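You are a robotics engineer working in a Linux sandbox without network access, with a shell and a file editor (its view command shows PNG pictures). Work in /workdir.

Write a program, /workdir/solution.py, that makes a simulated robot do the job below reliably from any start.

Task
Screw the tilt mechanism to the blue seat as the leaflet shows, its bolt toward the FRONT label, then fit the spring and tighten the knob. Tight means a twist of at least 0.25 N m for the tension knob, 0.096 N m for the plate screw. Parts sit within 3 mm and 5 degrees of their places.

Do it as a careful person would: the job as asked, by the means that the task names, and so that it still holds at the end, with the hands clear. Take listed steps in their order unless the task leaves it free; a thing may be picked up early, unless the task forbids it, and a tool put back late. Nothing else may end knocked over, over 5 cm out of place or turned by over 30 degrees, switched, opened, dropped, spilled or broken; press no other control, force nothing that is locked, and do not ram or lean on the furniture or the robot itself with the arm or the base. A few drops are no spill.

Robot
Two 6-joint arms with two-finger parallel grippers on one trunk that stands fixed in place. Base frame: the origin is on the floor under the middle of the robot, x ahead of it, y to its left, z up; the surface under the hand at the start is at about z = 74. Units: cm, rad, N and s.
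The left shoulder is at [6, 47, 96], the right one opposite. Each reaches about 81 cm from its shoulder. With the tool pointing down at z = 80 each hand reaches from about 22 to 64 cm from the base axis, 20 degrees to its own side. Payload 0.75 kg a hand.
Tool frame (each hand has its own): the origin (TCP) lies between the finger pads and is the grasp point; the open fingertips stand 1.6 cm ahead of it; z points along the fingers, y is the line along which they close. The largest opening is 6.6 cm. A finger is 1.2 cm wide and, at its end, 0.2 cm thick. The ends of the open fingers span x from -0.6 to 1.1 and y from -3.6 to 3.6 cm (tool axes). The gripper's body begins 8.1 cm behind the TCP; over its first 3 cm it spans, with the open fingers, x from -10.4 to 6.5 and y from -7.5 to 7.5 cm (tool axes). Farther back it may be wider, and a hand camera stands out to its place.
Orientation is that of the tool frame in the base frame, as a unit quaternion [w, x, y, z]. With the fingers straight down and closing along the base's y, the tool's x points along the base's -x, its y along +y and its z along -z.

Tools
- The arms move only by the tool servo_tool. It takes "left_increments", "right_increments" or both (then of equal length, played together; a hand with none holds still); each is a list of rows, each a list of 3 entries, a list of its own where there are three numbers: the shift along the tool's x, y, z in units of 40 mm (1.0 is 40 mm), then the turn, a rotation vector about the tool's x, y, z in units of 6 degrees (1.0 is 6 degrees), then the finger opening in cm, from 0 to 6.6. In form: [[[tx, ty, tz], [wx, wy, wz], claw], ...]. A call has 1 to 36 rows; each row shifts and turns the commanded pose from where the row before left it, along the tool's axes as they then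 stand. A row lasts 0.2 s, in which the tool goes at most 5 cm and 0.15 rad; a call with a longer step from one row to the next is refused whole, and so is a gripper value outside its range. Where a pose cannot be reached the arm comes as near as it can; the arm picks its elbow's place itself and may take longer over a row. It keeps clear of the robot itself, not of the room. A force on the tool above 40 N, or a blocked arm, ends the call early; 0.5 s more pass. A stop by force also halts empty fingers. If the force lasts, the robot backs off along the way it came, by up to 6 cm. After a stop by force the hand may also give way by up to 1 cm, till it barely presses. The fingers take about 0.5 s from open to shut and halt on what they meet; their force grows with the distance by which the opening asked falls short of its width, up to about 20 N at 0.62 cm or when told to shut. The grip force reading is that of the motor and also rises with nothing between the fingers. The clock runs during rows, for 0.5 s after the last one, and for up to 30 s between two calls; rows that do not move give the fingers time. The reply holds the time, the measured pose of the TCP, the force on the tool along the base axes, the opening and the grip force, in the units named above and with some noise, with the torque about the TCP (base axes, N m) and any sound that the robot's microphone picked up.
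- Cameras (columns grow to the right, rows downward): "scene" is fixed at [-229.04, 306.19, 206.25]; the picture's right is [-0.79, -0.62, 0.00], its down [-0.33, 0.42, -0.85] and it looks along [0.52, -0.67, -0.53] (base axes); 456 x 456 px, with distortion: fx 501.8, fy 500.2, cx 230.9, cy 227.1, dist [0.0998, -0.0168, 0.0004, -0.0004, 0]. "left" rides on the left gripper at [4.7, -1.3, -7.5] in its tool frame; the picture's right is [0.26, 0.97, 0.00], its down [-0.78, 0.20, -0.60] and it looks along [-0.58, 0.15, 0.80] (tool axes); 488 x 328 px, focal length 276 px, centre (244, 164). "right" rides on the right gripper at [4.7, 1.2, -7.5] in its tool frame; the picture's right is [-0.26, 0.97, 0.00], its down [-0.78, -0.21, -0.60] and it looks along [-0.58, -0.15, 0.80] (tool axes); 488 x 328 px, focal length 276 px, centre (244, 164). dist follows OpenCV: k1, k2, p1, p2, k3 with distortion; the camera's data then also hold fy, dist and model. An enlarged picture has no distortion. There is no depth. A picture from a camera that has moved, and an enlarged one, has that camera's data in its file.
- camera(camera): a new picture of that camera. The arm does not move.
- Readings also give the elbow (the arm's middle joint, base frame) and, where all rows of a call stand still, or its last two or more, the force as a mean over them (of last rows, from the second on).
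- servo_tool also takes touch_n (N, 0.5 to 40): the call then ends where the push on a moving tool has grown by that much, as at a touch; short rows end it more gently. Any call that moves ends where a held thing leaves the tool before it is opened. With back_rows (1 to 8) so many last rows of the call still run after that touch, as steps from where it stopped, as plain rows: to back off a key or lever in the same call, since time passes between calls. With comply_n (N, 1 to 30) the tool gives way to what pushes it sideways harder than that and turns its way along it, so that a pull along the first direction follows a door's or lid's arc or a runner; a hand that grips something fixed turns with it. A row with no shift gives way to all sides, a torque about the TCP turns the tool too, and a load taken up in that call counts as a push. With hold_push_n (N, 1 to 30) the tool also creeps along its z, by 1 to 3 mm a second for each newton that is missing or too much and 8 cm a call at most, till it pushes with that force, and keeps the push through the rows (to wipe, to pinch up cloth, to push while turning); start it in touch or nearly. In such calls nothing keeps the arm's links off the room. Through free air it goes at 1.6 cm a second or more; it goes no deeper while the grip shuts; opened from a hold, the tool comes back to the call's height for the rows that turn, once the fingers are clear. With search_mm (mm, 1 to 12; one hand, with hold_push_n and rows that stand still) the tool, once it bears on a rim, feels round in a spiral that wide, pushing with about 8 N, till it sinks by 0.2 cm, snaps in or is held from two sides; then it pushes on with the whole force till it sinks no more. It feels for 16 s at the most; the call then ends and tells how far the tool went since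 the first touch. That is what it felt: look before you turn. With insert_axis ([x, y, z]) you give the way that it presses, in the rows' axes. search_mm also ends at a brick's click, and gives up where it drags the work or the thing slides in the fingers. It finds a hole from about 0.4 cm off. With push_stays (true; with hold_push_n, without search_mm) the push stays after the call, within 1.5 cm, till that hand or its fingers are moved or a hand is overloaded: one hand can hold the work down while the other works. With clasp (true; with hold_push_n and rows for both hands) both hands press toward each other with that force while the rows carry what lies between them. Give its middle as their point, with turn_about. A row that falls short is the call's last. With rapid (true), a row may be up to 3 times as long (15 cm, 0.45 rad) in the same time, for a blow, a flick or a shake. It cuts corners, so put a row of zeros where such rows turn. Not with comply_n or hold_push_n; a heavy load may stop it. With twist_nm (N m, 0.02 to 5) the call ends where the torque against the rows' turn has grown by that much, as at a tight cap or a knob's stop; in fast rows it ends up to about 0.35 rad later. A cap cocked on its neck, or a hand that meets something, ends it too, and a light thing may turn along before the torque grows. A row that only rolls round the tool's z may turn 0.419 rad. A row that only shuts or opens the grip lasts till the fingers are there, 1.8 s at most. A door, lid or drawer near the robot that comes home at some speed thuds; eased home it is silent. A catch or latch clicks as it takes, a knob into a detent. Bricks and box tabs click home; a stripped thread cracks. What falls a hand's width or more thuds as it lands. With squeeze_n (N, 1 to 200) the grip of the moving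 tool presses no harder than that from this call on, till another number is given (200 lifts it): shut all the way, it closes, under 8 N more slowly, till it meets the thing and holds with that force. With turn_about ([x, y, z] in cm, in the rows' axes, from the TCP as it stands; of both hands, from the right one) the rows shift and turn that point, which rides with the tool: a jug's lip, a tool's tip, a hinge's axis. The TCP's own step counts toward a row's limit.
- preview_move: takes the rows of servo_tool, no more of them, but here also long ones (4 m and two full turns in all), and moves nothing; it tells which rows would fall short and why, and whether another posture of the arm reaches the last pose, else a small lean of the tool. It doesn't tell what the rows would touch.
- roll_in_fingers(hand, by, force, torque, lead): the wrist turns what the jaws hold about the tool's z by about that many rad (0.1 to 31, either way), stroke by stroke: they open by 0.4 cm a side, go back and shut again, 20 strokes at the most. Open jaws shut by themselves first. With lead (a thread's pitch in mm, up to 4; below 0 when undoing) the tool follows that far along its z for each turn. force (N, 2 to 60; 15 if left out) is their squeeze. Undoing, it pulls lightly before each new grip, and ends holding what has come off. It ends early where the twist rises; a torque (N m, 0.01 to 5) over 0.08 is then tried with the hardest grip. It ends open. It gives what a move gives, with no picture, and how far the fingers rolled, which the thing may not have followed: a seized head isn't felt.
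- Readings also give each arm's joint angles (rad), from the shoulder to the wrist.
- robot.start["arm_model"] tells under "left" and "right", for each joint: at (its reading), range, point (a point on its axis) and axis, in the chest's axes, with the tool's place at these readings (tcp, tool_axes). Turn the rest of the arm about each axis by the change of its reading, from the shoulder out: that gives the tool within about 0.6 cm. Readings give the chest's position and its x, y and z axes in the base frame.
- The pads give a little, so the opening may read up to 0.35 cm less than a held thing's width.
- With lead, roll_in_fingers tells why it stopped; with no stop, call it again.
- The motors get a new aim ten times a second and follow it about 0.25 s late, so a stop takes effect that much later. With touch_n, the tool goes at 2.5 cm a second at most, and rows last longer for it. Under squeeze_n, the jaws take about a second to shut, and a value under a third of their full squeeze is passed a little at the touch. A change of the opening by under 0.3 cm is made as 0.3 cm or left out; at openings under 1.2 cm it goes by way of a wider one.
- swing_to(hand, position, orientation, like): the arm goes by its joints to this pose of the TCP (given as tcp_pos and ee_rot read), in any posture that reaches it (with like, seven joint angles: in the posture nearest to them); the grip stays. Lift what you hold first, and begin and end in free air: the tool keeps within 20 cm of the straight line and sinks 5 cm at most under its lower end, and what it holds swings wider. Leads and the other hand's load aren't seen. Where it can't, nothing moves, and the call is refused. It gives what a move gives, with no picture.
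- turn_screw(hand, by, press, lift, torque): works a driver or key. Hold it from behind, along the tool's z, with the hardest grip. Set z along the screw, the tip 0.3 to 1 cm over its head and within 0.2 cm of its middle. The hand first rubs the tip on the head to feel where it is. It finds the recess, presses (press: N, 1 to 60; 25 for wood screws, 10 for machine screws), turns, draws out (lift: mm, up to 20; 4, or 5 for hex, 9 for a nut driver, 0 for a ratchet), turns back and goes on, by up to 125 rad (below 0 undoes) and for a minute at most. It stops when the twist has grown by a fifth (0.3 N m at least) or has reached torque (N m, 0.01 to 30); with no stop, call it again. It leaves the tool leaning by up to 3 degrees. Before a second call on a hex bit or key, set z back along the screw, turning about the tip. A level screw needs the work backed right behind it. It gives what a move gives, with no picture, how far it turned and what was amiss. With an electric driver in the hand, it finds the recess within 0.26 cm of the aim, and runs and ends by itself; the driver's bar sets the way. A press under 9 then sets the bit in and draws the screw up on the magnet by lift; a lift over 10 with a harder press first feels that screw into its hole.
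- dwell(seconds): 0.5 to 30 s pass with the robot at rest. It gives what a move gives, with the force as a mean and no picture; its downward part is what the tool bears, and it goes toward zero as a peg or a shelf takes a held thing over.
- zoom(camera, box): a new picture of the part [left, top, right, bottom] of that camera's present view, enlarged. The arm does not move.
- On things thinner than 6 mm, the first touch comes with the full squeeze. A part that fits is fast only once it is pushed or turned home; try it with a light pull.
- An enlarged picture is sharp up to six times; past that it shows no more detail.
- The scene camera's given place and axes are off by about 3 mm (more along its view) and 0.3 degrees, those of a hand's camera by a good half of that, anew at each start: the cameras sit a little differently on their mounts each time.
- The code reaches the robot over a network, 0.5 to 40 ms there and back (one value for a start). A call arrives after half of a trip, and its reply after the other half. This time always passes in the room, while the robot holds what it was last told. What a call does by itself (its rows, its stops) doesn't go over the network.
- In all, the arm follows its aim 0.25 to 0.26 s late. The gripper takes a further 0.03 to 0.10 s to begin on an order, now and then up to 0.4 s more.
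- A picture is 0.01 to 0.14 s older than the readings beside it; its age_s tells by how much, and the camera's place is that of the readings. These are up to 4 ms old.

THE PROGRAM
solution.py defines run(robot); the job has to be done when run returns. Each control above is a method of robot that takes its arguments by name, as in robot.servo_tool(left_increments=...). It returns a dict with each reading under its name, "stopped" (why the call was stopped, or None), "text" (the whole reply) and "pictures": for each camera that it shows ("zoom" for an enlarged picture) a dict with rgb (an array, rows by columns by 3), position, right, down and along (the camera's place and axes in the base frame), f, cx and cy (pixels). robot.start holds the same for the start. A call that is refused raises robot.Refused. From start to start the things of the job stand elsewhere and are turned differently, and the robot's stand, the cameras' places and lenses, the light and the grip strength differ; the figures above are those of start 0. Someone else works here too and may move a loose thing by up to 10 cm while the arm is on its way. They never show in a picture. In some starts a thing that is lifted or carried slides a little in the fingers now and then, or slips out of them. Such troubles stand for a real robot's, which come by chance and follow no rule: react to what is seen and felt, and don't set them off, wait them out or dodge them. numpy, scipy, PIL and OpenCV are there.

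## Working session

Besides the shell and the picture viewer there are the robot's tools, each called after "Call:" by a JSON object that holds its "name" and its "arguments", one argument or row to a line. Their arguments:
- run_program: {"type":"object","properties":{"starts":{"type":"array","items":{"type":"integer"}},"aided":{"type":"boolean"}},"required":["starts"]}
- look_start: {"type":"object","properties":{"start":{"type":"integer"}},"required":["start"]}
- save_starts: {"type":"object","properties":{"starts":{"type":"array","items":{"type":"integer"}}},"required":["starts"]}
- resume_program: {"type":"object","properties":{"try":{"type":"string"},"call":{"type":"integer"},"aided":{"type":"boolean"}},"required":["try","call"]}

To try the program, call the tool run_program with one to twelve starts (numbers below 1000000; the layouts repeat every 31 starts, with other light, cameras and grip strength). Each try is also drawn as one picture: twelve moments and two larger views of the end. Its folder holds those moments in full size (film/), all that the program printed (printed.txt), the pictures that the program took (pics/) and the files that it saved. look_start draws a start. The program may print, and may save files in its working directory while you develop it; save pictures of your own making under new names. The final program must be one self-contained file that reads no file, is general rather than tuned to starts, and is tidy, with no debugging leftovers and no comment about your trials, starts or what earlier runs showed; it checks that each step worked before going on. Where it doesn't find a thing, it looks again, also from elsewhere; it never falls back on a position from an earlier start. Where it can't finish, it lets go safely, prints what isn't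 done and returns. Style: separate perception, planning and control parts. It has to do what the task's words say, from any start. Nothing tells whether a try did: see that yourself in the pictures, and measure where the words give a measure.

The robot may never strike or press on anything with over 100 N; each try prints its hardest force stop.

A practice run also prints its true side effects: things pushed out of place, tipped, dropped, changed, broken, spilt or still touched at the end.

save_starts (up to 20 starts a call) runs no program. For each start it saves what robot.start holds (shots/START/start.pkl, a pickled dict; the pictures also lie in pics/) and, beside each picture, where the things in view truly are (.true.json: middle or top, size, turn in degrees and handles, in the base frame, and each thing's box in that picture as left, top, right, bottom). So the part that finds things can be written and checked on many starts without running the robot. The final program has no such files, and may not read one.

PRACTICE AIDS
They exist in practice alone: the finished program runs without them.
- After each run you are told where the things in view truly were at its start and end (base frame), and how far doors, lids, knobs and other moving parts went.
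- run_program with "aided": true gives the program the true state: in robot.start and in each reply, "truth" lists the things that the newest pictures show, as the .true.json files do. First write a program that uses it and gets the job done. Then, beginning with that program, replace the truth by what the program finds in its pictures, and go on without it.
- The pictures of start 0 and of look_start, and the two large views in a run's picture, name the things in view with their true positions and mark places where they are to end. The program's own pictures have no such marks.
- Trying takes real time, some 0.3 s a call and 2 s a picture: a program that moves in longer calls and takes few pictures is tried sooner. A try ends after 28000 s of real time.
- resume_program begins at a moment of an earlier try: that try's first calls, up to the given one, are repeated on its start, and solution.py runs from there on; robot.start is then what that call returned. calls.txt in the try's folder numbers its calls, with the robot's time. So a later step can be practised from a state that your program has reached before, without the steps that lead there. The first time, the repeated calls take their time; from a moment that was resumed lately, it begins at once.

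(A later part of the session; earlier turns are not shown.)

View /workdir/runs/088_start109/film.png

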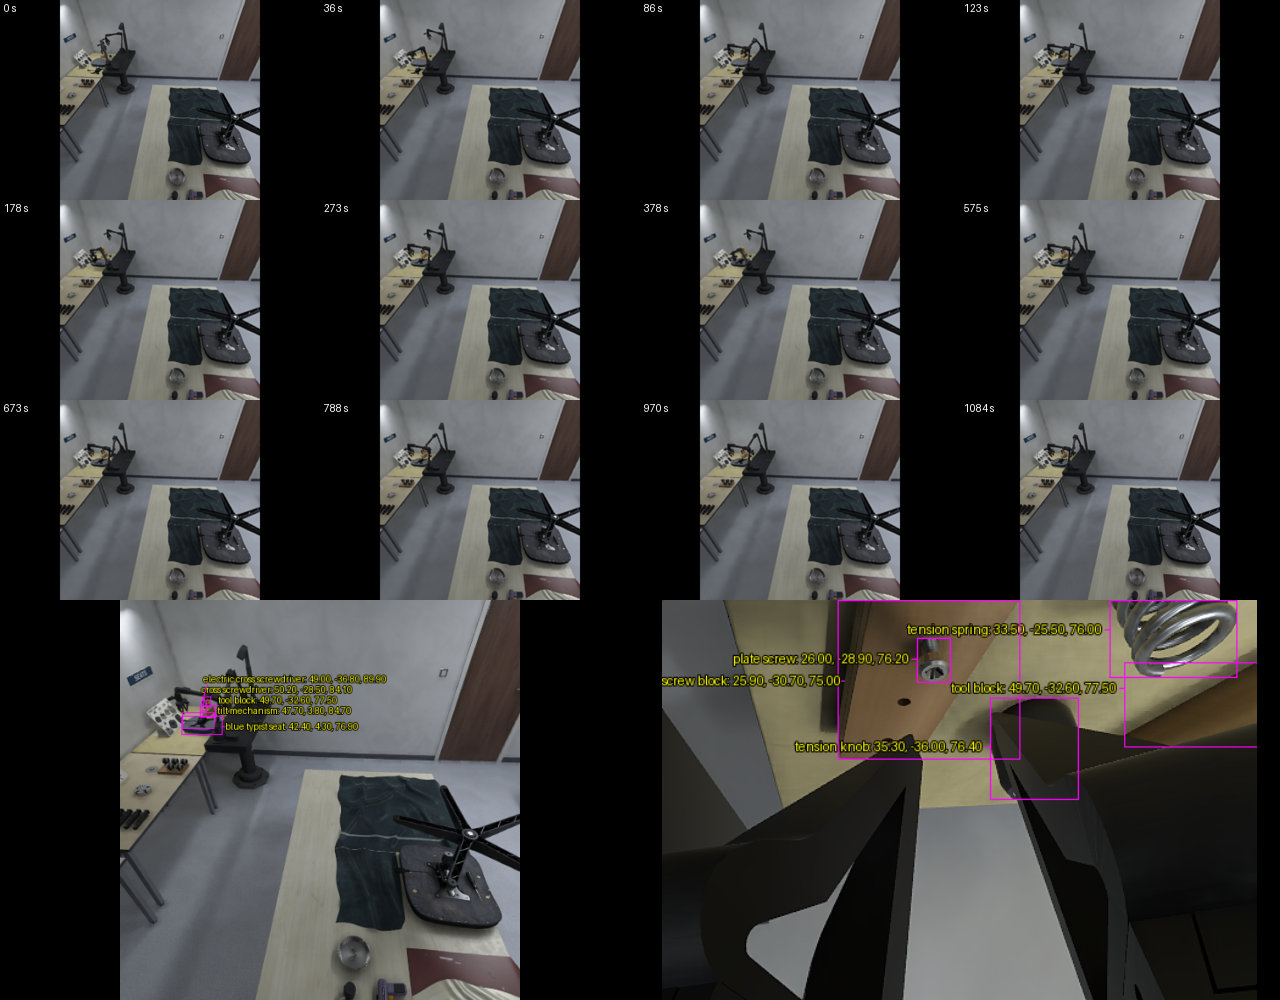

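```bash
cd /workdir && wc -l src/*.py && cat src/65_bolt.py
```

```text
   249 src/10_geometry.py
   381 src/20_vision.py
   159 src/25_parts.py
   252 src/30_perception.py
   319 src/40_planning.py
   319 src/50_control.py
   221 src/60_task.py
   126 src/61_salvage.py
   203 src/62_mechanism.py
   157 src/63_screws.py
   239 src/64_driver.py
   159 src/65_bolt.py
    21 src/70_main.py
  2805 total


class BoltStep:
    """Puts the spring and the knob on the bolt, and tightens the knob."""

    TWIST, TURNS = 0.45, 8

    def __init__(self, bench):
        self.bench = bench
        self.salvage = Salvage(bench)
        self.bolt = None

    def find_bolt(self):
        bench = self.bench
        spot = bench.places[Mechanism](Mechanism.BOLT)
        self.bolt = bench.inspect(bench.right, spot, lambda view: find_bolt(view, spot, 0.6), views=4)
        if self.bolt is None:
            raise Failure("the bolt is not seen")

    def on_bolt(self, z):
        return np.r_[self.bolt[:2], z]

    def plan(self, kind, place):
        """The best way to take a thing from a place to the bolt: hand, the place as gripped, and the grips there and here."""
        ends, options = [place], []
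        if kind is Spring and place.R[2, 2] < 0.5:
            ends.append(place @ Pose(kind.HEIGHT * UP, rot_x(math.pi)))
        for hand in (self.bench.right, self.bench.left):
            planner = hand.planner
            puts = planner.grips(kind, Pose(self.on_bolt(kind.SEATED)), self.bolt[2] + 2 - kind.SEATED, ignore=[Spring.NAME])
            for end in ends:
                pair = planner.pair(planner.grips(kind, end, 7.5, head_on=True), puts)
                if pair is not None:
                    options.append((pair[0].cost + pair[1].cost - hand.arm.side, hand, end, *pair))
        return min(options, key=lambda option: option[0])[1:] if options else None

    def plan_standing(self, kind):
        """Finds a standing thing anew, and checks from just before the grip that it is still there; gives the plan."""
        bench = self.bench
        for attempt in range(6):
            shift = bench.look_again(bench.nearer(bench.places[kind].p), kind)
            plan = self.plan(kind, bench.places[kind])
            if plan is None:
                raise Failure(f"no grip carries the {kind.NAME} to the bolt")
            hand, place, take, _ = plan
            bench.make_room(hand, take.before)
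            hand.grip(kind.OPENING)
            hand.travel(take.before)
            if stands_at(hand.picture(), kind, place) or (attempt and shift < 0.5):
                return plan
        raise Failure(f"the {kind.NAME} is not seen to stay at its place")

    def put(self, hand, kind, foot, grip):
        """Lowers the held thing over the bolt till it rests, trying round about if it stops short."""
        R = grip.pose.R
        self.bench.make_room(hand, grip.before)
        hand.travel(grip.before)
        for radius, angle in [(0.0, 0)] + [(r, a + 50 * r) for r in (0.6, 1.1) for a in range(0, 360, 60)]:
            def at(z):
                return Pose(self.on_bolt(z) + radius * rot_z(deg(angle))[:, 0] - R @ foot, R)

            hand.approach(at(self.bolt[2] + 1.2), foot, within=0.05, tries=4)
            for z in np.arange(self.bolt[2] + 0.3, kind.SEATED - 1.0, -0.6):
                hand.step(at(z))
                if hand.pose(foot)[2] - z > 0.8:
                    break
            dbg('   lowered', hand.pose(foot) - self.on_bolt(kind.SEATED))
            if hand.pose(foot)[2] < kind.SEATED + 1.3:
                return hand.let_go(kind)
            hand.slide(at(self.bolt[2] + 1.5), 0.6)
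        raise Failure(f"the {kind.NAME} does not go over the bolt")

    def pictures(self, kind, z):
        """Pictures from several sides of the top of a thing whose foot is at a level on the bolt."""
        hand, top = self.bench.right, self.on_bolt(z + kind.HEIGHT)
        return [hand.picture(top, 9.0) for _ in self.bench.watch(
            hand, top + grid([-2, 2], [-2, 2], 0.3), (17, 28), (deg(10), deg(40)), 3, 3, [kind.NAME, Mechanism.NAME])]

    def seated(self, kind):
        """Whether a thing is seen to rest on the bolt."""
        views, spot = self.pictures(kind, kind.SEATED), self.on_bolt(kind.SEATED)
        return (find_spring_on_bolt if kind is Spring else find_knob_on_bolt)(views, spot) is not None

    def fit(self, kind):
        """Brings a thing onto the bolt, from where it stands or from wherever it falls on the way."""
        bench, lost = self.bench, None
        if self.bolt is None:
            self.find_bolt()
        for _ in range(10):
            try:
                if lost is not None and norm((lost - self.bolt)[:2]) < 4 and self.seated(kind):
                    return bench.note(kind, Pose(self.on_bolt(kind.SEATED)))
                if lost is None:
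                    plan = self.plan_standing(kind)
                else:
                    place = self.salvage.find(kind, lost, [pose.p for other, pose in bench.places.items()
                                                           if other in (Spring, Knob) and other is not kind])
                    lost, plan = place.p, self.plan(kind, place)
                    if plan is None:
                        lost = self.salvage.lay_out(kind, place, lambda other: self.plan(kind, other))
                        continue
                hand, place, take, put = plan
                bench.make_room(hand, take.before)
                held = hand.pick_up(kind, place, take)
                if held is not None:
                    self.put(hand, kind, held.p, put)
                    lost = self.bolt
            except Dropped:
                lost = bench.after_drop()
                dbg('TROUBLE', lost)
        raise Failure(f"the {kind.NAME} could not be put on the bolt")

    def plan_strokes(self):
        """The hand that turns the knob, and its postures for a stroke: whole sixths of a turn where they fit."""
        point = self.on_bolt(Knob.SEATED + Knob.GRIP - Knob.TRAVEL / 2)
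        hand, stroke = max(((hand, hand.planner.stroke(point, [Spring.NAME, Knob.NAME, "other arm"]))
                            for hand in (self.bench.right, self.bench.left)), key=lambda plan: (len(plan[1]) - 1) // 12)
        if len(stroke) < 6:
            raise Failure("no hand can turn the knob")
        spare = (len(stroke) - 1) % 12 if len(stroke) > 12 else 0
        return hand, stroke[spare // 2:][:len(stroke) - spare]

    def wind(self):
        """Turns the knob, stroke by stroke, until two strokes in a row end by the twist. Tells if they did."""
        hand, stroke = self.plan_strokes()
        dbg('stroke', hand.name, len(stroke), stroke[0], stroke[-1], hand.arm.tool(stroke[0]).R[:, 2])
        begin = hand.arm.tool(stroke[0])
        forth = [hand.arm.solve(hand.arm.tool(q).shifted(-0.15 * UP * k / len(stroke)), q, 0.0) for k, q in enumerate(stroke)]
        self.bench.park(self.bench.other(hand))
        hand.grip(Hand.OPEN)
        hand.travel(hand.planner.line(stroke[0], begin.shifted(5 * UP))[-1])
        hand.approach(begin.shifted(4.5 * UP), tries=3)
        hand.slide(begin, 0.8)
        steps = stops = 0
        while stops < 2 and steps * 5 < 360 * self.TURNS:
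            if not Knob.WIDTHS[0] < hand.grip(0.0) < Knob.WIDTHS[1]:
                break
            try:
                hand.follow(forth, deg(2.6), twist_nm=self.TWIST)
                stops = 0
            except Tight:
                stops += 1
            reached = int(hand.planner.distance(np.array(stroke), hand.q).argmin())
            steps += max(reached, 3)
            dbg('turned', steps * 5, stops, hand.link.reading[hand.name + '_torque'], hand.link.reading[hand.name + '_force'], hand.gap)
            hand.relax()
            hand.grip(Hand.OPEN)
            if stops < 2 and reached:
                hand.follow(stroke[reached::-1])
        hand.slide(hand.pose.shifted(5 * UP))
        return stops == 2

    def tighten(self):
        for _ in range(3):
            stopped, z = self.wind(), Knob.SEATED - Knob.TRAVEL
            foot = find_knob_on_bolt(self.pictures(Knob, z), self.on_bolt(z))
            if stopped and foot is not None and foot[2] < Knob.SEATED - 0.4:
                return
        raise Failure("the knob is not tight")
```

```bash
cd /workdir && cat src/40_planning.py
```

```text
# ======================================================================================
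# Planning
# ======================================================================================

class Box:
    """An obstacle: the span from low to high in some frame, with its upright edges rounded by a radius."""

    def __init__(self, low, high, frame=Pose(), corner=0.0):
        self.centre = frame(np.add(low, high) / 2)
        self.R = frame.R
        self.half = np.subtract(high, low) / 2
        self.corner = corner

    def raised(self, height):
        """The same box with its top higher."""
        return Box(-self.half, self.half + height * UP, Pose(self.centre, self.R), self.corner)

    def distance(self, points):
        d = np.abs((points - self.centre) @ self.R) - self.half
        if self.corner:
            d = np.stack([np.linalg.norm(np.maximum(d[..., :2] + self.corner, 0), axis=-1) - self.corner, d[..., 2]], -1)
        return np.linalg.norm(np.maximum(d, 0), axis=-1) + np.minimum(d.max(-1), 0)

    def blocks(self, eye, points):
        """Which lines of sight from the eye to the points pass through the box."""
        a = (eye - self.centre) @ self.R
        d = (np.atleast_2d(points) - eye) @ self.R + 1e-9
        t0, t1 = (-self.half - a) / d, (self.half - a) / d
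        return np.maximum(np.minimum(t0, t1).max(-1), 0) < np.minimum(np.maximum(t0, t1).min(-1), 0.97)


class Body:
    """Spheres (x, y, z, radius) that cover an arm, its gripper and what that holds."""

    FINGERTIP = [(0.0, 0.1, 1.0, 0.7), (0.1, 0.3, -0.5, 1.1)]
    FINGER = [(0.2, 0.7, -2.5, 1.7), (-1.3, 1.2, -5.0, 1.7), (1.9, 1.2, -5.0, 1.7)]
    PALM = ([(x, y, -8.4, 1.8) for x in (-1.1, 1.1) for y in (-6.3, -3.2, 0.0, 3.2, 6.3)]
            + [(-1.2, 0, -11.5, 3.7), (-6.0, 0, -12.0, 2.9), (-9.3, 0, -11.4, 3.2), (-1.0, 0, -15.5, 3.5)])
    ALONG = np.linspace(0.0, 1.0, 8)[:, None]
    STRENGTH = 1025.0

    def __init__(self, arm):
        self.arm = arm
        self.opening = 6.6
        self.load = np.zeros((0, 4))
        self.weight = 0.0

    def moment(self, postures):
        """For each posture, the load on the shoulder (N cm)."""
        elbow, wrist, R = self.arm.links(postures)
        out = np.linalg.norm((wrist - self.arm.shoulder)[:, :2], axis=1, keepdims=True)
        out = (wrist - self.arm.shoulder) * [1, 1, 0] / out
        elbow, wrist, tool = ((v * out).sum(1) for v in (elbow - self.arm.shoulder, wrist - self.arm.shoulder, R[:, :, 2]))
        return 8.2 * elbow + 10.1 * wrist + 66 * tool + 1.12 * self.weight * (wrist + self.arm.hand * tool)

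    def overloaded(self, postures):
        """For each posture, whether the shoulder can only hold or sink there."""
        return self.moment(postures) > self.STRENGTH

    def hand_spheres(self, tips, load):
        fingers = [(x, side * (y + self.opening / 2), z, r) for side in (-1, 1)
                   for x, y, z, r in self.FINGER + (self.FINGERTIP if tips else [])]
        camera = [(3.3, 1.2 * self.arm.side, -8.6, 1.0), (5.3, 1.2 * self.arm.side, -8.0, 1.4)]
        return np.vstack([fingers, self.PALM, camera] + ([self.load] if tips and load else []))

    def spheres(self, postures, tips=True, load=True):
        """Centres (posture, sphere, xyz) and radii: eight on the forearm, eight on the upper arm, then the hand."""
        elbow, wrist, R = self.arm.links(postures)
        hand = self.hand_spheres(tips, load)
        centres = np.concatenate([
            wrist[:, None] + self.ALONG * (elbow - wrist)[:, None],
            elbow[:, None] + 0.7 * self.ALONG * (self.arm.shoulder - elbow)[:, None],
            wrist[:, None] + (hand[:, :3] + [0, 0, self.arm.hand]) @ R.transpose(0, 2, 1)], axis=1)
        return centres, np.r_[[3.4] * 8, [4.5] * 8, hand[:, 3]]


Grip = namedtuple("Grip", "cost pose before opening style")


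class Planner:
    """Finds postures and paths for one arm among the obstacles and the other arm."""

    MARGIN = 2.0
    LEVER = np.array([50.0, 55.0, 45.0, 16.0, 24.0, 13.0])
    STYLES = [(lean, 0) for lean in (0, 15, 27, 38, 43, 48, 52, 56)] + [(lean, 180) for lean in (15, 27, 34, 41, 48)]
    AZIMUTHS = (0, 10, -10, 25, -25, 45, -45, 70, -70, 100, -100, 135, -135, 180)
    TRUNK = Box([-30, -60, 0], [12, 60, 99]), Box([-30, -18, 0], [12, 18, 190])

    def __init__(self, body, obstacles):
        """obstacles maps names to lists of boxes."""
        self.body = body
        self.arm = body.arm
        self.obstacles = obstacles
        self.other = None
        self.random = np.random.default_rng(0)

    def boxes(self, ignore):
        return [box for name, boxes in self.obstacles.items() if name not in ignore for box in boxes]

    def clearance(self, postures, ignore=(), tips=True):
        """For each posture, the least distance to anything that it should not touch."""
        centres, radii = self.body.spheres(postures, tips)
        hand, sizes = centres[:, 16:], radii[16:]
        gaps = [box.distance(centres) - radii for box in self.boxes(ignore)]
        gaps += [box.distance(hand) - sizes for box in self.TRUNK]
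        gaps.append(self.gaps(hand, sizes, centres[:, 3:16], radii[3:16]) + 1.5)
        if "other arm" not in ignore:
            gaps.append(self.gaps(centres, radii, *self.other.body.spheres(self.other.q)) - 0.5)
        return np.min([gap.min(1) for gap in gaps], axis=0)

    @staticmethod
    def gaps(a, ra, b, rb):
        square = (a * a).sum(-1)[..., None] + (b * b).sum(-1)[:, None] - 2 * a @ b.transpose(0, 2, 1)
        return (np.sqrt(np.maximum(square, 0)) - rb).min(-1) - ra

    def strain(self, q):
        """How awkward a posture is: stretched, near a joint's end, or with the wrist nearly straight."""
        room = np.minimum(q - Arm.LOW, Arm.HIGH - q)
        return (np.sum(np.maximum(0.3 - room, 0)) * 6 + max(0.35 - abs(q[4]), 0) * 8
                + max(0.65 - q[2], 0) * 5 + max(q[2] - 2.3, 0) * 2)

    def distance(self, a, b):
        return np.linalg.norm((a - b) * self.LEVER, axis=-1)

    def line(self, start, goal, step=2.0):
        """Postures along a straight line from a posture to a pose; None if a part is out of reach."""
        begin = self.arm.tool(start)
        count = max(1, math.ceil(max(norm(goal.p - begin.p), 20 * norm(log_rot(goal.R @ begin.R.T))) / step))
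        path = [start]
        for i in range(1, count + 1):
            q = self.arm.solve(begin.toward(goal, i / count), path[-1], 0.02)
            if q is None or np.abs(q - path[-1]).max() > 0.7:
                return None
            path.append(q)
        return path

    def vantages(self, target, distance, slant, count, ignore=(), margin=3.0):
        """Random free postures whose camera looks at a target from a range of distances and of angles to the vertical."""
        found = []
        for _ in range(60 * count):
            turns = self.random.uniform([-math.pi, slant[0], -math.pi], [math.pi, slant[1], math.pi])
            R = leaning(*turns)
            sight = R @ unit(np.r_[self.random.normal(size=2) * [0.1, 0.15] + [0, -0.1], 1.0])
            camera = Pose(target - sight * self.random.uniform(*distance), R)
            found += [q for q in self.arm.postures(camera @ self.arm.mount.inverse(), 0.1) if abs(q[4]) > 0.15]
            if len(found) >= 3 * count:
                break
        found = np.array(found).reshape(-1, 6)
        return list(found[self.clearance(found, ignore) > margin]) if len(found) else []

    def in_sight(self, q, points, ignore=(), border=12):
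        """Which points the camera would show at a posture, with nothing in the way."""
        view = View(self.arm, q, self.body.opening, spheres=self.other.cover())
        seen, eye = view.shows(points, border, 0.5), view.pose.p
        for box in self.boxes(ignore):
            seen &= ~box.blocks(eye, points)
        return seen

    def in_order(self, start, postures):
        """The postures, each time going on to the nearest."""
        left, ordered = list(postures), [start]
        while left:
            ordered.append(left.pop(int(self.distance(np.array(left), ordered[-1]).argmin())))
        return ordered[1:]

    def leg(self, a, b, steady):
        """Close-set postures from a to b: a straight joint move, or one that keeps the hand's tilt."""
        count = 2 + int(self.distance(a, b) / 2.0)
        return self.arm.between(a, b, count + 1) if steady else np.linspace(a, b, count)

    def route(self, start, goal, steady=False, ignore=(), rounds=500):
        """The corners of a free path between two postures, or None."""
        ends = np.array([start, goal])
        at_ends = self.clearance(ends, ignore)
        bearable = max(Body.STRENGTH, self.body.moment(ends).max() + 20)

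        def free(a, b, sense=1):
            """How far one gets from a toward b (with sense -1: in coming from there); None if nowhere."""
            steps = self.leg(a, b, steady)
            if steps is None:
                return None
            near_ends = (at_ends - 0.3 + 0.12 * self.distance(steps[:, None], ends)).min(1)
            good = self.clearance(steps, ignore) >= np.minimum(self.MARGIN, near_ends)
            lifting = sense * np.diff(steps[:, 1]) < -0.001
            good[1:] &= self.body.moment(steps[1:]) < np.where(lifting, Body.STRENGTH, bearable)
            return b if good.all() else steps[good.argmin() - 2] if good.argmin() > 3 else None

        if steady and start[4] * goal[4] < 0:
            return None
        path = self._arch(start, goal, free) or self._grow(start, goal, free, steady, rounds)
        return path and self._shorten(path, free, steady)

    def _arch(self, start, goal, free):
        """The direct path, or the lowest that goes up, across and down; None if these are blocked."""
        if free(start, goal) is goal:
            return [start, goal]
        ends = [self.arm.tool(q) for q in (start, goal)]
        for top in max(end.p[2] for end in ends) + np.array([0.1, 1.5, 3, 5, 8, 12]):
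            corners = [self.arm.solve(end.shifted((top - end.p[2]) * UP), q) for end, q in zip(ends, (start, goal))]
            path = [start, *corners, goal]
            if all(q is not None for q in corners) and all(free(a, b) is b for a, b in zip(path, path[1:])):
                return path
        return None

    def _sample(self, anchor, steady):
        """A random posture round another one, likelier above it and nearer to the robot."""
        if not steady and self.body.overloaded(anchor)[0] and self.random.random() < 0.7:
            change = self.random.normal([0, 0, 0.08, 0, 0, 0], [0.1, 0, 0.2, 0.7, 0.7, 0.7])
            return np.clip(anchor + change, Arm.LOW + 0.05, Arm.HIGH - 0.05)
        pose = self.arm.tool(anchor)
        while True:
            wide = self.random.random()
            turn = rot_z(self.random.normal() * 1.5 * wide)
            if not steady:
                turn = turn @ exp_rot(self.random.normal(size=3) * 0.6 * wide)
            shift = (self.random.normal(size=3) * [16, 22, 9] + [-4, 0, 10]) * wide + 2 * UP
            found = [q for q in self.arm.postures(Pose(pose.p + shift, turn @ pose.R))
                     if not steady or q[4] * anchor[4] > 0]
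            if found:
                return found[self.random.integers(len(found))]

    def _grow(self, start, goal, free, steady, rounds):
        """Grows a tree from each end until they meet."""
        trees = [[(start, None)], [(goal, None)]]

        def reach(tree, target):
            index = int(self.distance(np.array([q for q, _ in tree]), target).argmin())
            reached = free(tree[index][0], target, 1 if tree is trees[0] else -1)
            if reached is not None:
                tree.append((reached, index))
            return reached

        for turn in range(rounds):
            one, other = trees[turn % 2], trees[1 - turn % 2]
            anchors = trees[self.random.integers(2)]
            reached = reach(one, self._sample(anchors[int(len(anchors) * self.random.random() ** 2)][0], steady))
            if reached is not None and reach(other, reached) is reached:
                halves = []
                for tree in trees:
                    halves.append([tree[-1]])
                    while halves[-1][-1][1] is not None:
                        halves[-1].append(tree[halves[-1][-1][1]])
                return [q for q, _ in halves[0][::-1] + halves[1][1:]]
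        return None

    def _shorten(self, path, free, steady):
        def without_detours(path):
            kept = [0]
            while kept[-1] < len(path) - 1:
                kept.append(next(j for j in range(len(path) - 1, kept[-1], -1)
                                 if j == kept[-1] + 1 or free(path[kept[-1]], path[j]) is path[j]))
            return [path[i] for i in kept]

        path = without_detours(path)
        for _ in range(14 * (len(path) - 2)):
            i = self.random.integers(1, len(path) - 1)
            side = self.leg(path[i], path[i + self.random.choice([-1, 1])], steady)
            across = self.leg(path[i - 1], path[i + 1], steady)
            if across is not None:
                side = self.leg(path[i], across[self.random.integers(len(across))], steady)
            moved = None if side is None else side[len(side) // 3]
            if moved is not None and free(path[i - 1], moved) is moved and free(moved, path[i + 1]) is path[i + 1]:
                path[i] = moved
        return without_detours(path)

    def grips(self, kind, place, back, head_on=False, styles=STYLES, ignore=()):
        """The ways to grip a round thing at a place, each leaned from its axis and rolled in one of the styles."""
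        azimuths = self.arm.bearing(place.p) - place.yaw + np.radians(self.AZIMUTHS) if place.R[2, 2] > 0.99 else [0.0]
        return [grip._replace(style=style) for style, azimuth in itertools.product(styles, azimuths) for grip in self.reaches(
            kind, place, kind.grasp(place, place.R @ leaning(azimuth, *np.radians(style))), kind.OPENING, back, head_on, ignore)]

    def reaches(self, kind, place, pose, opening, back, head_on, ignore=()):
        """The grips that bring the open fingers to a pose round a thing, or as low as the ground under it lets them.

        The hand comes from back cm above, or, head on, from that far back along its fingers.
        """
        ignore = (*ignore, kind.NAME, "other arm")
        ground = min(place([0, 0, z])[2] - radius * norm(place.R[2, :2]) for z, radius in kind.PROFILE)
        tips = np.array([(x, side * (opening / 2 + 0.2), 1.6) for x in (-0.6, 0.6) for side in (-1, 1)])
        pose = pose.shifted(max(0.0, ground + 0.04 - pose(tips)[:, 2].min()) * UP)
        if pose.R[2, 2] > -0.5 or (place.R[2, 2] < 0.99 and any(box.distance(pose(tips)).min() < -0.3 for box in self.boxes(ignore))):
            return []
        kept, self.body.opening = self.body.opening, opening
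        stands = self.stands(pose, pose.R[:, 2] if head_on else -UP, back, ignore)
        self.body.opening = kept
        lean = math.acos(min(1.0, -pose.R[2, 2]))
        return [Grip(strain + (lean / deg(45)) ** 2 + 0.1 * np.abs(q[3:]).sum(), pose, before, opening, None)
                for strain, q, before in stands]

    def pair(self, takes, puts):
        """Of grips for taking and for putting, the best two of one style; None if there are no such."""
        def cost(take, put):
            flipped = take.before[4] * put.before[4] < 0
            return take.cost + put.cost + self.distance(take.before, put.before) / 150 + 2 * flipped

        return min(((take, put) for take in takes for put in puts if take.style == put.style),
                   key=lambda pair: cost(*pair), default=None)

    def stroke(self, point, ignore=()):
        """Postures 5 degrees apart for the longest clockwise turn of the tool about the vertical through a point."""
        best, bearing = (0.0, []), self.arm.bearing(point)
        for lean in (0, 20, 30, 40, 48, 55, 62):
            run = []
            for azimuth in range(160, -161, -5):
                found = [q for q in self.arm.postures(Pose(point, leaning(bearing + deg(azimuth), deg(lean))), 0.08)
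                         if q[4] > 0.15 and q[2] > 0.5 and self.clearance([q], ignore)[0] > 1.2]
                run = run + found if run and found and np.abs(found[0] - run[-1]).max() < 0.5 else found
                best = max(best, (len(run) * (1 - lean / 250), run), key=lambda option: option[0])
        return best[1]

    def stands(self, pose, way, back, ignore=(), margin=0.5):
        """The postures for a pose that the hand can come up to along a way: (strain, posture, posture back cm before)."""
        found = []
        for q in self.arm.postures(pose, 0.04):
            path = self.line(q, pose.shifted(-back * np.asarray(way))) if q[2] > 0.42 and abs(q[4]) > 0.12 else None
            if path is not None and path[-1][2] > 0.3 and self.clearance(path, ignore, tips=False).min() > margin:
                found.append((max(self.strain(path[0]), self.strain(path[-1])), q, path[-1]))
        return sorted(found, key=lambda stand: stand[0])
```

```bash
cd /workdir && cat src/50_control.py
```

```text
# ======================================================================================
# Control
# ======================================================================================

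class Dropped(Failure):
    """What a hand held has left it."""


class Bumped(Failure):
    """A move was ended by something in its way."""


class Tight(Failure):
    """A turn was ended by the twist against it."""


class NoPath(Failure):
    """No free way leads to a posture."""


class Link:
    """The connection to the robot; keeps the newest readings."""

    def __init__(self, robot):
        self.robot = robot
        self.reading = robot.start
        self.at_rest = True
        self.clicks = 0

    def call(self, tool, **arguments):
        reply = getattr(self.robot, tool)(**arguments)
        self.clicks += "heard: click" in reply["text"]
        if "left_tcp_pos" in reply:
            self.reading = reply
            self.at_rest = tool == "dwell"
        return reply


class Hand:
    """Moves one arm, making up for the sag and the friction of its soft joints."""

    OPEN = 6.6
    STIFFNESS = np.array([70.0, 270.0, 200.0, 55.0, 150.0, 30.0]) * 100   # N cm per rad
    SAG = np.array([0.0, 3.1, 2.5, 11.0, 7.0, 0.0]) / 1000                # rad per N m of the arm's weight
    FRICTION = np.array([2.8, 2.3, 2.0, 2.5, 3.3, 2.8]) / 1000            # rad by which a moving joint trails
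    GRIND = np.array([0.0, 1.7, 1.8, 8.0, 1.5, 0.0]) / 1000               # more of that per N m that it bears

    def __init__(self, link, name, obstacles):
        self.link = link
        self.name = name
        self.arm = Arm(name, link.robot.start)
        self.body = Body(self.arm)
        self.planner = Planner(self.body, obstacles)
        self.opening = self.OPEN
        self.bias = np.zeros(6)
        self._joints = None, None
        self.lag = np.zeros(6)
        self.pivot = None
        self.command = self.origin = self.q

    # ---- readings

    @property
    def q(self):
        if self._joints[0] is not self.link.reading:
            self._joints = self.link.reading, self.arm.joints_of(self.link.reading)
        return self._joints[1]

    @property
    def pose(self):
        return self.arm.tool(self.q)

    @property
    def gap(self):
        return self.link.reading[self.name + "_finger_gap"]

    def cover(self):
        """Centres and radii of spheres that cover the arm and its gripper."""
        centres, radii = self.body.spheres(self.q, load=False)
        return centres[0], radii

    def rest(self, seconds=0.5):
        """Stands still; gives the mean force on the tool."""
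        reply = self._check(self.link.call("dwell", seconds=seconds))
        return np.array(reply.get(self.name + "_mean force", reply[self.name + "_force"]))

    # ---- single calls

    def _check(self, reply):
        if reply["stopped"]:
            self.command = self.q
            kind = Dropped if "left the tool" in reply["stopped"] else Tight if "torque grew" in reply["stopped"] else Bumped
            raise kind(f"{self.name} hand: {reply['stopped']}")
        return reply

    def aim(self, command, splits=3):
        """Sends the joints straight to a command."""
        pose = self.arm.chain(command)[0]
        try:
            reply = self.link.call("swing_to", hand=self.name, position=pose.p.tolist(),
                                   orientation=np.roll(Rotation.from_matrix(pose.R).as_quat(), 1).tolist(),
                                   like=np.insert(command, 2, 0.0).tolist())
        except self.link.robot.Refused:
            if not splits or self.planner.distance(command, self.command) < 4:
                return self.lead([self.command, command])
            self.aim((self.command + command) / 2, splits - 1)
            return self.aim(command, splits - 1)
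        self.command = np.array(command)
        return self._check(reply)

    def play(self, rows, **options):
        for i in range(0, len(rows), 36):
            reply = self._check(self.link.call("servo_tool", **{self.name + "_increments": rows[i:i + 36]}, **options))
        return reply

    def grip(self, opening, rows=3, **options):
        """Opens or shuts the fingers; gives the gap."""
        self.opening = opening
        self.play([[[0, 0, 0], [0, 0, 0], opening]] * rows, **options)
        self.body.opening = self.gap
        return self.gap

    def picture(self, around=None, span=None):
        """A picture of this hand's camera; with a point and a span (cm), enlarged to show that much round it."""
        if not self.link.at_rest:
            self.rest()
        view = View(self.arm, self.q, self.gap)
        zoom = 1.0 if around is None else min(6.0, SIZE[1] * view.grain(around) / span)
        if zoom < 1.2:
            reply = self.link.call("camera", camera=self.name)
        else:
            corner = np.clip(view.project(around) - SIZE / zoom / 2, 0, SIZE - SIZE / zoom)
            reply = self.link.call("zoom", camera=self.name, box=[*corner.tolist(), *(corner + SIZE / zoom).tolist()])
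        return View(self.arm, self.q, self.gap, next(iter(reply["pictures"].values())), self.planner.other.cover())

    # ---- moves

    def offset(self, q, sense, point=(0.0, 0.0, 0.0), push=(0.0, 0.0, 0.0)):
        """By how much to overshoot a posture when the joints move in a sense and a point of the tool pushes."""
        own = self.arm.weight(q)
        extra = (self.arm.jacobian(q)[2] * self.body.weight + self.arm.jacobian(q, point)[:3].T @ push)
        friction = self.FRICTION + self.GRIND * np.abs(own - extra / 100)
        return self.bias - self.SAG * own + extra / self.STIFFNESS + sense * friction

    def move(self, q):
        """A straight joint move."""
        self.origin = self.q
        self.aim(q + self.offset(q, np.clip((q - self.q) / 0.003, -1, 1)))

    def lead(self, commands, pace=0.12, **options):
        """Sends the joints smoothly through close-set commands, the first being the present one; pace is a row's turn."""
        poses, rows = [self.arm.chain(q)[0] for q in commands], []
        for i, (a, b) in enumerate(zip(poses, poses[1:])):
            ease = 2 if i in (0, len(poses) - 2) else 1
            parts = ease * math.ceil(max(norm(b.p - a.p) / 3, norm(log_rot(a.R.T @ b.R)) / pace, 0.1))
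            for k in range(parts):
                step = a.toward(b, k / parts).inverse() @ a.toward(b, (k + 1) / parts)
                rows.append([(step.p / 4).tolist(), (log_rot(step.R) / deg(6)).tolist(), self.opening])
        self.command = commands[-1]
        self.play(rows, **options)

    def follow(self, path, pace=0.12, **options):
        """Goes smoothly through close-set postures, the first being the present one."""
        self.lead([self.command] + [b + self.offset(b, np.clip((b - a) / 0.002, -1, 1)) for a, b in zip(path, path[1:])],
                  pace, **options)

    def travel(self, goal, ignore=()):
        """Goes to a posture by a planned path. A loaded hand keeps its tilt if it can, and must if the load is heavy."""
        steady = len(self.body.load) > 0
        path = self.planner.route(self.q, goal, steady, ignore, 500 if self.body.weight > 5 or not steady else 120)
        if path is None and steady and self.body.weight <= 5:
            steady, path = False, self.planner.route(self.q, goal, False, ignore)
        if path is None:
            raise NoPath(f"no free path for the {self.name} hand")
        dbg('travel', steady, [self.arm.tool(q).p.round() for q in path]) if len(self.body.load) else 0
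        self.bias *= 0.5
        for a, b in zip(path, path[1:]):
            if steady:
                self.follow(self.planner.leg(a, b, steady))
            else:
                parts = math.ceil(max(self.planner.distance(a, b) / 45, np.abs(b - a).max() / 1.6, 0.1))
                for q in np.linspace(a, b, parts + 1)[1:]:
                    self.move(q)

    def visit(self, goal):
        """Tries to travel to a posture that is not essential; after a bump the arm goes back. Tells if it got there."""
        try:
            self.travel(goal)
        except NoPath:
            return False
        except Bumped:
            self.move(self.origin)
            return False
        return True

    def posture(self, pose, swivel=False):
        """The posture for a pose close by. An overloaded shoulder stays if the held thing may turn about a pivot instead."""
        if self.pivot is not None and self.body.overloaded(self.q)[0] and pose.p[2] > self.pose.p[2] - 2:
            return self.arm.without_shoulder(self.q, pose, self.pivot, swivel)
        q = self.arm.solve(pose, self.q, 0.0)
        if q is None or np.abs(q - self.q).max() > 1.0:
            raise Failure(f"the {self.name} hand cannot reach {pose.p.round(1)} from where it is")
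        return q

    def rate(self, goal, way):
        """How the joints turn for each cm that the tool comes along a way up to a pose."""
        return (self.posture(goal) - self.posture(goal.shifted(-0.1 * way))) / 0.1

    def slide(self, goal, step=1.5):
        """Goes to a pose along a straight line."""
        path = self.planner.line(self.q, goal, step)
        if path is None:
            raise Failure(f"the {self.name} hand cannot reach {goal.p.round(1)} in a straight line")
        self.follow(path)

    def approach(self, goal, point=(0.0, 0.0, 0.0), way=-UP, within=0.04, tries=8):
        """Comes up to a pose along a way, again and again, until a point of the tool lands true."""
        rate = self.rate(goal, way)
        sense = np.where(rate < 0, -1.0, 1.0)
        for attempt in range(tries):
            q = self.posture(goal)
            back = q - sense * np.clip(np.abs(rate), 0.012, 0.1)
            self.aim(back + self.offset(back, -sense))
            self.aim(q + self.offset(q, sense))
            self.bias += (q - self.q) / (attempt + 1.2)
            miss = self.pose(point) - goal(point)
            aside = norm(miss - way * (miss @ way))
            if aside < within * (1 + 0.1 * attempt) and abs(miss @ way) < 0.15:
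                break
        self.lag = self.command - q
        return aside

    def advance(self, goal, point=(0.0, 0.0, 0.0), press=0.0):
        """Goes on after an approach, with the joints trailing as they did there. A point of the tool may press down (N)."""
        q = self.posture(goal)
        self.aim(q + self.lag - press * self.arm.jacobian(q, point)[2] / self.STIFFNESS)
        return (self.pose(point) - goal(point))[2]

    def step(self, goal, way=-UP):
        """A short move along a way."""
        q = self.posture(goal)
        self.aim(q + self.offset(q, np.clip(self.rate(goal, way) / 0.002, -1, 1)))

    def rise(self, *heights, way=UP):
        """Goes straight up, or along another way, to these distances from where it is, step by step."""
        begin = self.pose
        for height in heights:
            self.step(begin.shifted(height * way), way)

    def shove(self, point, way, distance, back):
        """Pushes what a point of the tool meets close by over a distance, then backs off. Gives how far that went.

        The arm is a soft spring: it is wound up in steps no longer than what is left to go, so nothing overshoots.
        """
        begin, J = self.pose, self.arm.jacobian(self.q, point)
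        give = way @ J[:3] @ (J[:3].T @ way / self.STIFFNESS)
        sense = np.clip(np.linalg.solve(J, np.r_[way, 0, 0, 0]) / 0.002, -1, 1)
        wound = gone = moved = 0.0
        touch = None
        while moved < distance - 0.03 and wound / give < 15 and (touch is not None or gone < 2.2):
            step = float(np.clip(0.7 * (distance - moved), 0.07, 0.6)) if wound / give > 2 else min(0.25, 2 * give)
            q = self.posture(begin.shifted((gone + step) * way))
            self.aim(q + self.offset(q, sense, point, wound / give * way))
            went = (self.pose(point) - begin(point)) @ way - gone
            gone, wound = gone + went, wound + step - went
            touch = None if wound < max(0.7 * give, 0.14) else gone if touch is None else touch
            moved = 0.0 if touch is None or wound / give < 2 else gone - touch - 0.04
            dbg('      shove F %.1f step %.2f went %.3f moved %.2f' % (wound / give, step, went, moved), (self.pose(point) - begin(point) - gone * way).round(2))
        self.step(begin.shifted(gone * way), -way)
        self.step(begin.shifted((gone - back) * way), -way)
        return moved

    def relax(self):
        """Stops pushing on whatever the hand touches."""
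        self.aim(self.q + self.offset(self.q, np.zeros(6)))

    def hold(self, spheres, frame, weight=0.0, pivots=False):
        """Notes that the hand now holds a thing that lies at a frame, and if it may turn about that frame's vertical."""
        self.pivot = self.pose.inverse()(frame.p) if pivots else None
        spheres = np.array(spheres, float)
        self.body.load = np.c_[(self.pose.inverse() @ frame)(spheres[:, :3]), spheres[:, 3]]
        self.body.weight = weight

    def pick_up(self, kind, place, grip):
        """Grips a round thing and lifts it a little. Gives its pose in the tool's frame, or None if it is missed."""
        way, point = unit(grip.pose.p - self.arm.tool(grip.before).p), grip.pose.inverse()(place.p)
        self.grip(grip.opening)
        self.travel(grip.before)
        if kind.NEAR < 1:
            self.approach(grip.pose.shifted(-kind.NEAR * way), point, way)
            self.advance(grip.pose)
        else:
            self.approach(grip.pose.shifted(-kind.NEAR * way), way=way, within=0.08, tries=3)
            self.slide(grip.pose, 0.8)
        gap, out = self.grip(0.0), UP if place.R[2, 2] > 0.99 else -way
        dbg('gap', gap, self.pose(point) - place.p, grip.style, grip.pose.R[:, 2])
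        if not (kind.WIDTHS[0] < gap < kind.WIDTHS[1] if grip.style else gap > 0.5 * kind.WIDTHS[0]):
            return self.let_go(kind, out)
        seen, meant = (pose.inverse()(place.p) for pose in (self.pose, grip.pose))
        held = Pose([seen[0], meant[1], seen[2]], grip.pose.R.T @ place.R)
        self.hold(kind.SPHERES, self.pose @ held)
        self.planner.obstacles.pop(kind.NAME, None)
        self.rise(0.4, 0.9, 1.5, 3.5, way=out)
        return held

    def let_go(self, kind, way=UP):
        """Opens the fingers and goes up, clear of the thing."""
        if kind.NEAR < 1:
            self.release(max(kind.OPENING, self.gap + 0.6))
            self.rise(0.4, 0.9, 1.5, 3.5, way=way)
        else:
            self.relax()
            self.release(kind.OPENING)
            self.slide(self.pose.shifted(6.5 * way))

    def release(self, opening):
        self.body.load, self.body.weight, self.pivot = np.zeros((0, 4)), 0.0, None
        self.grip(opening)
```

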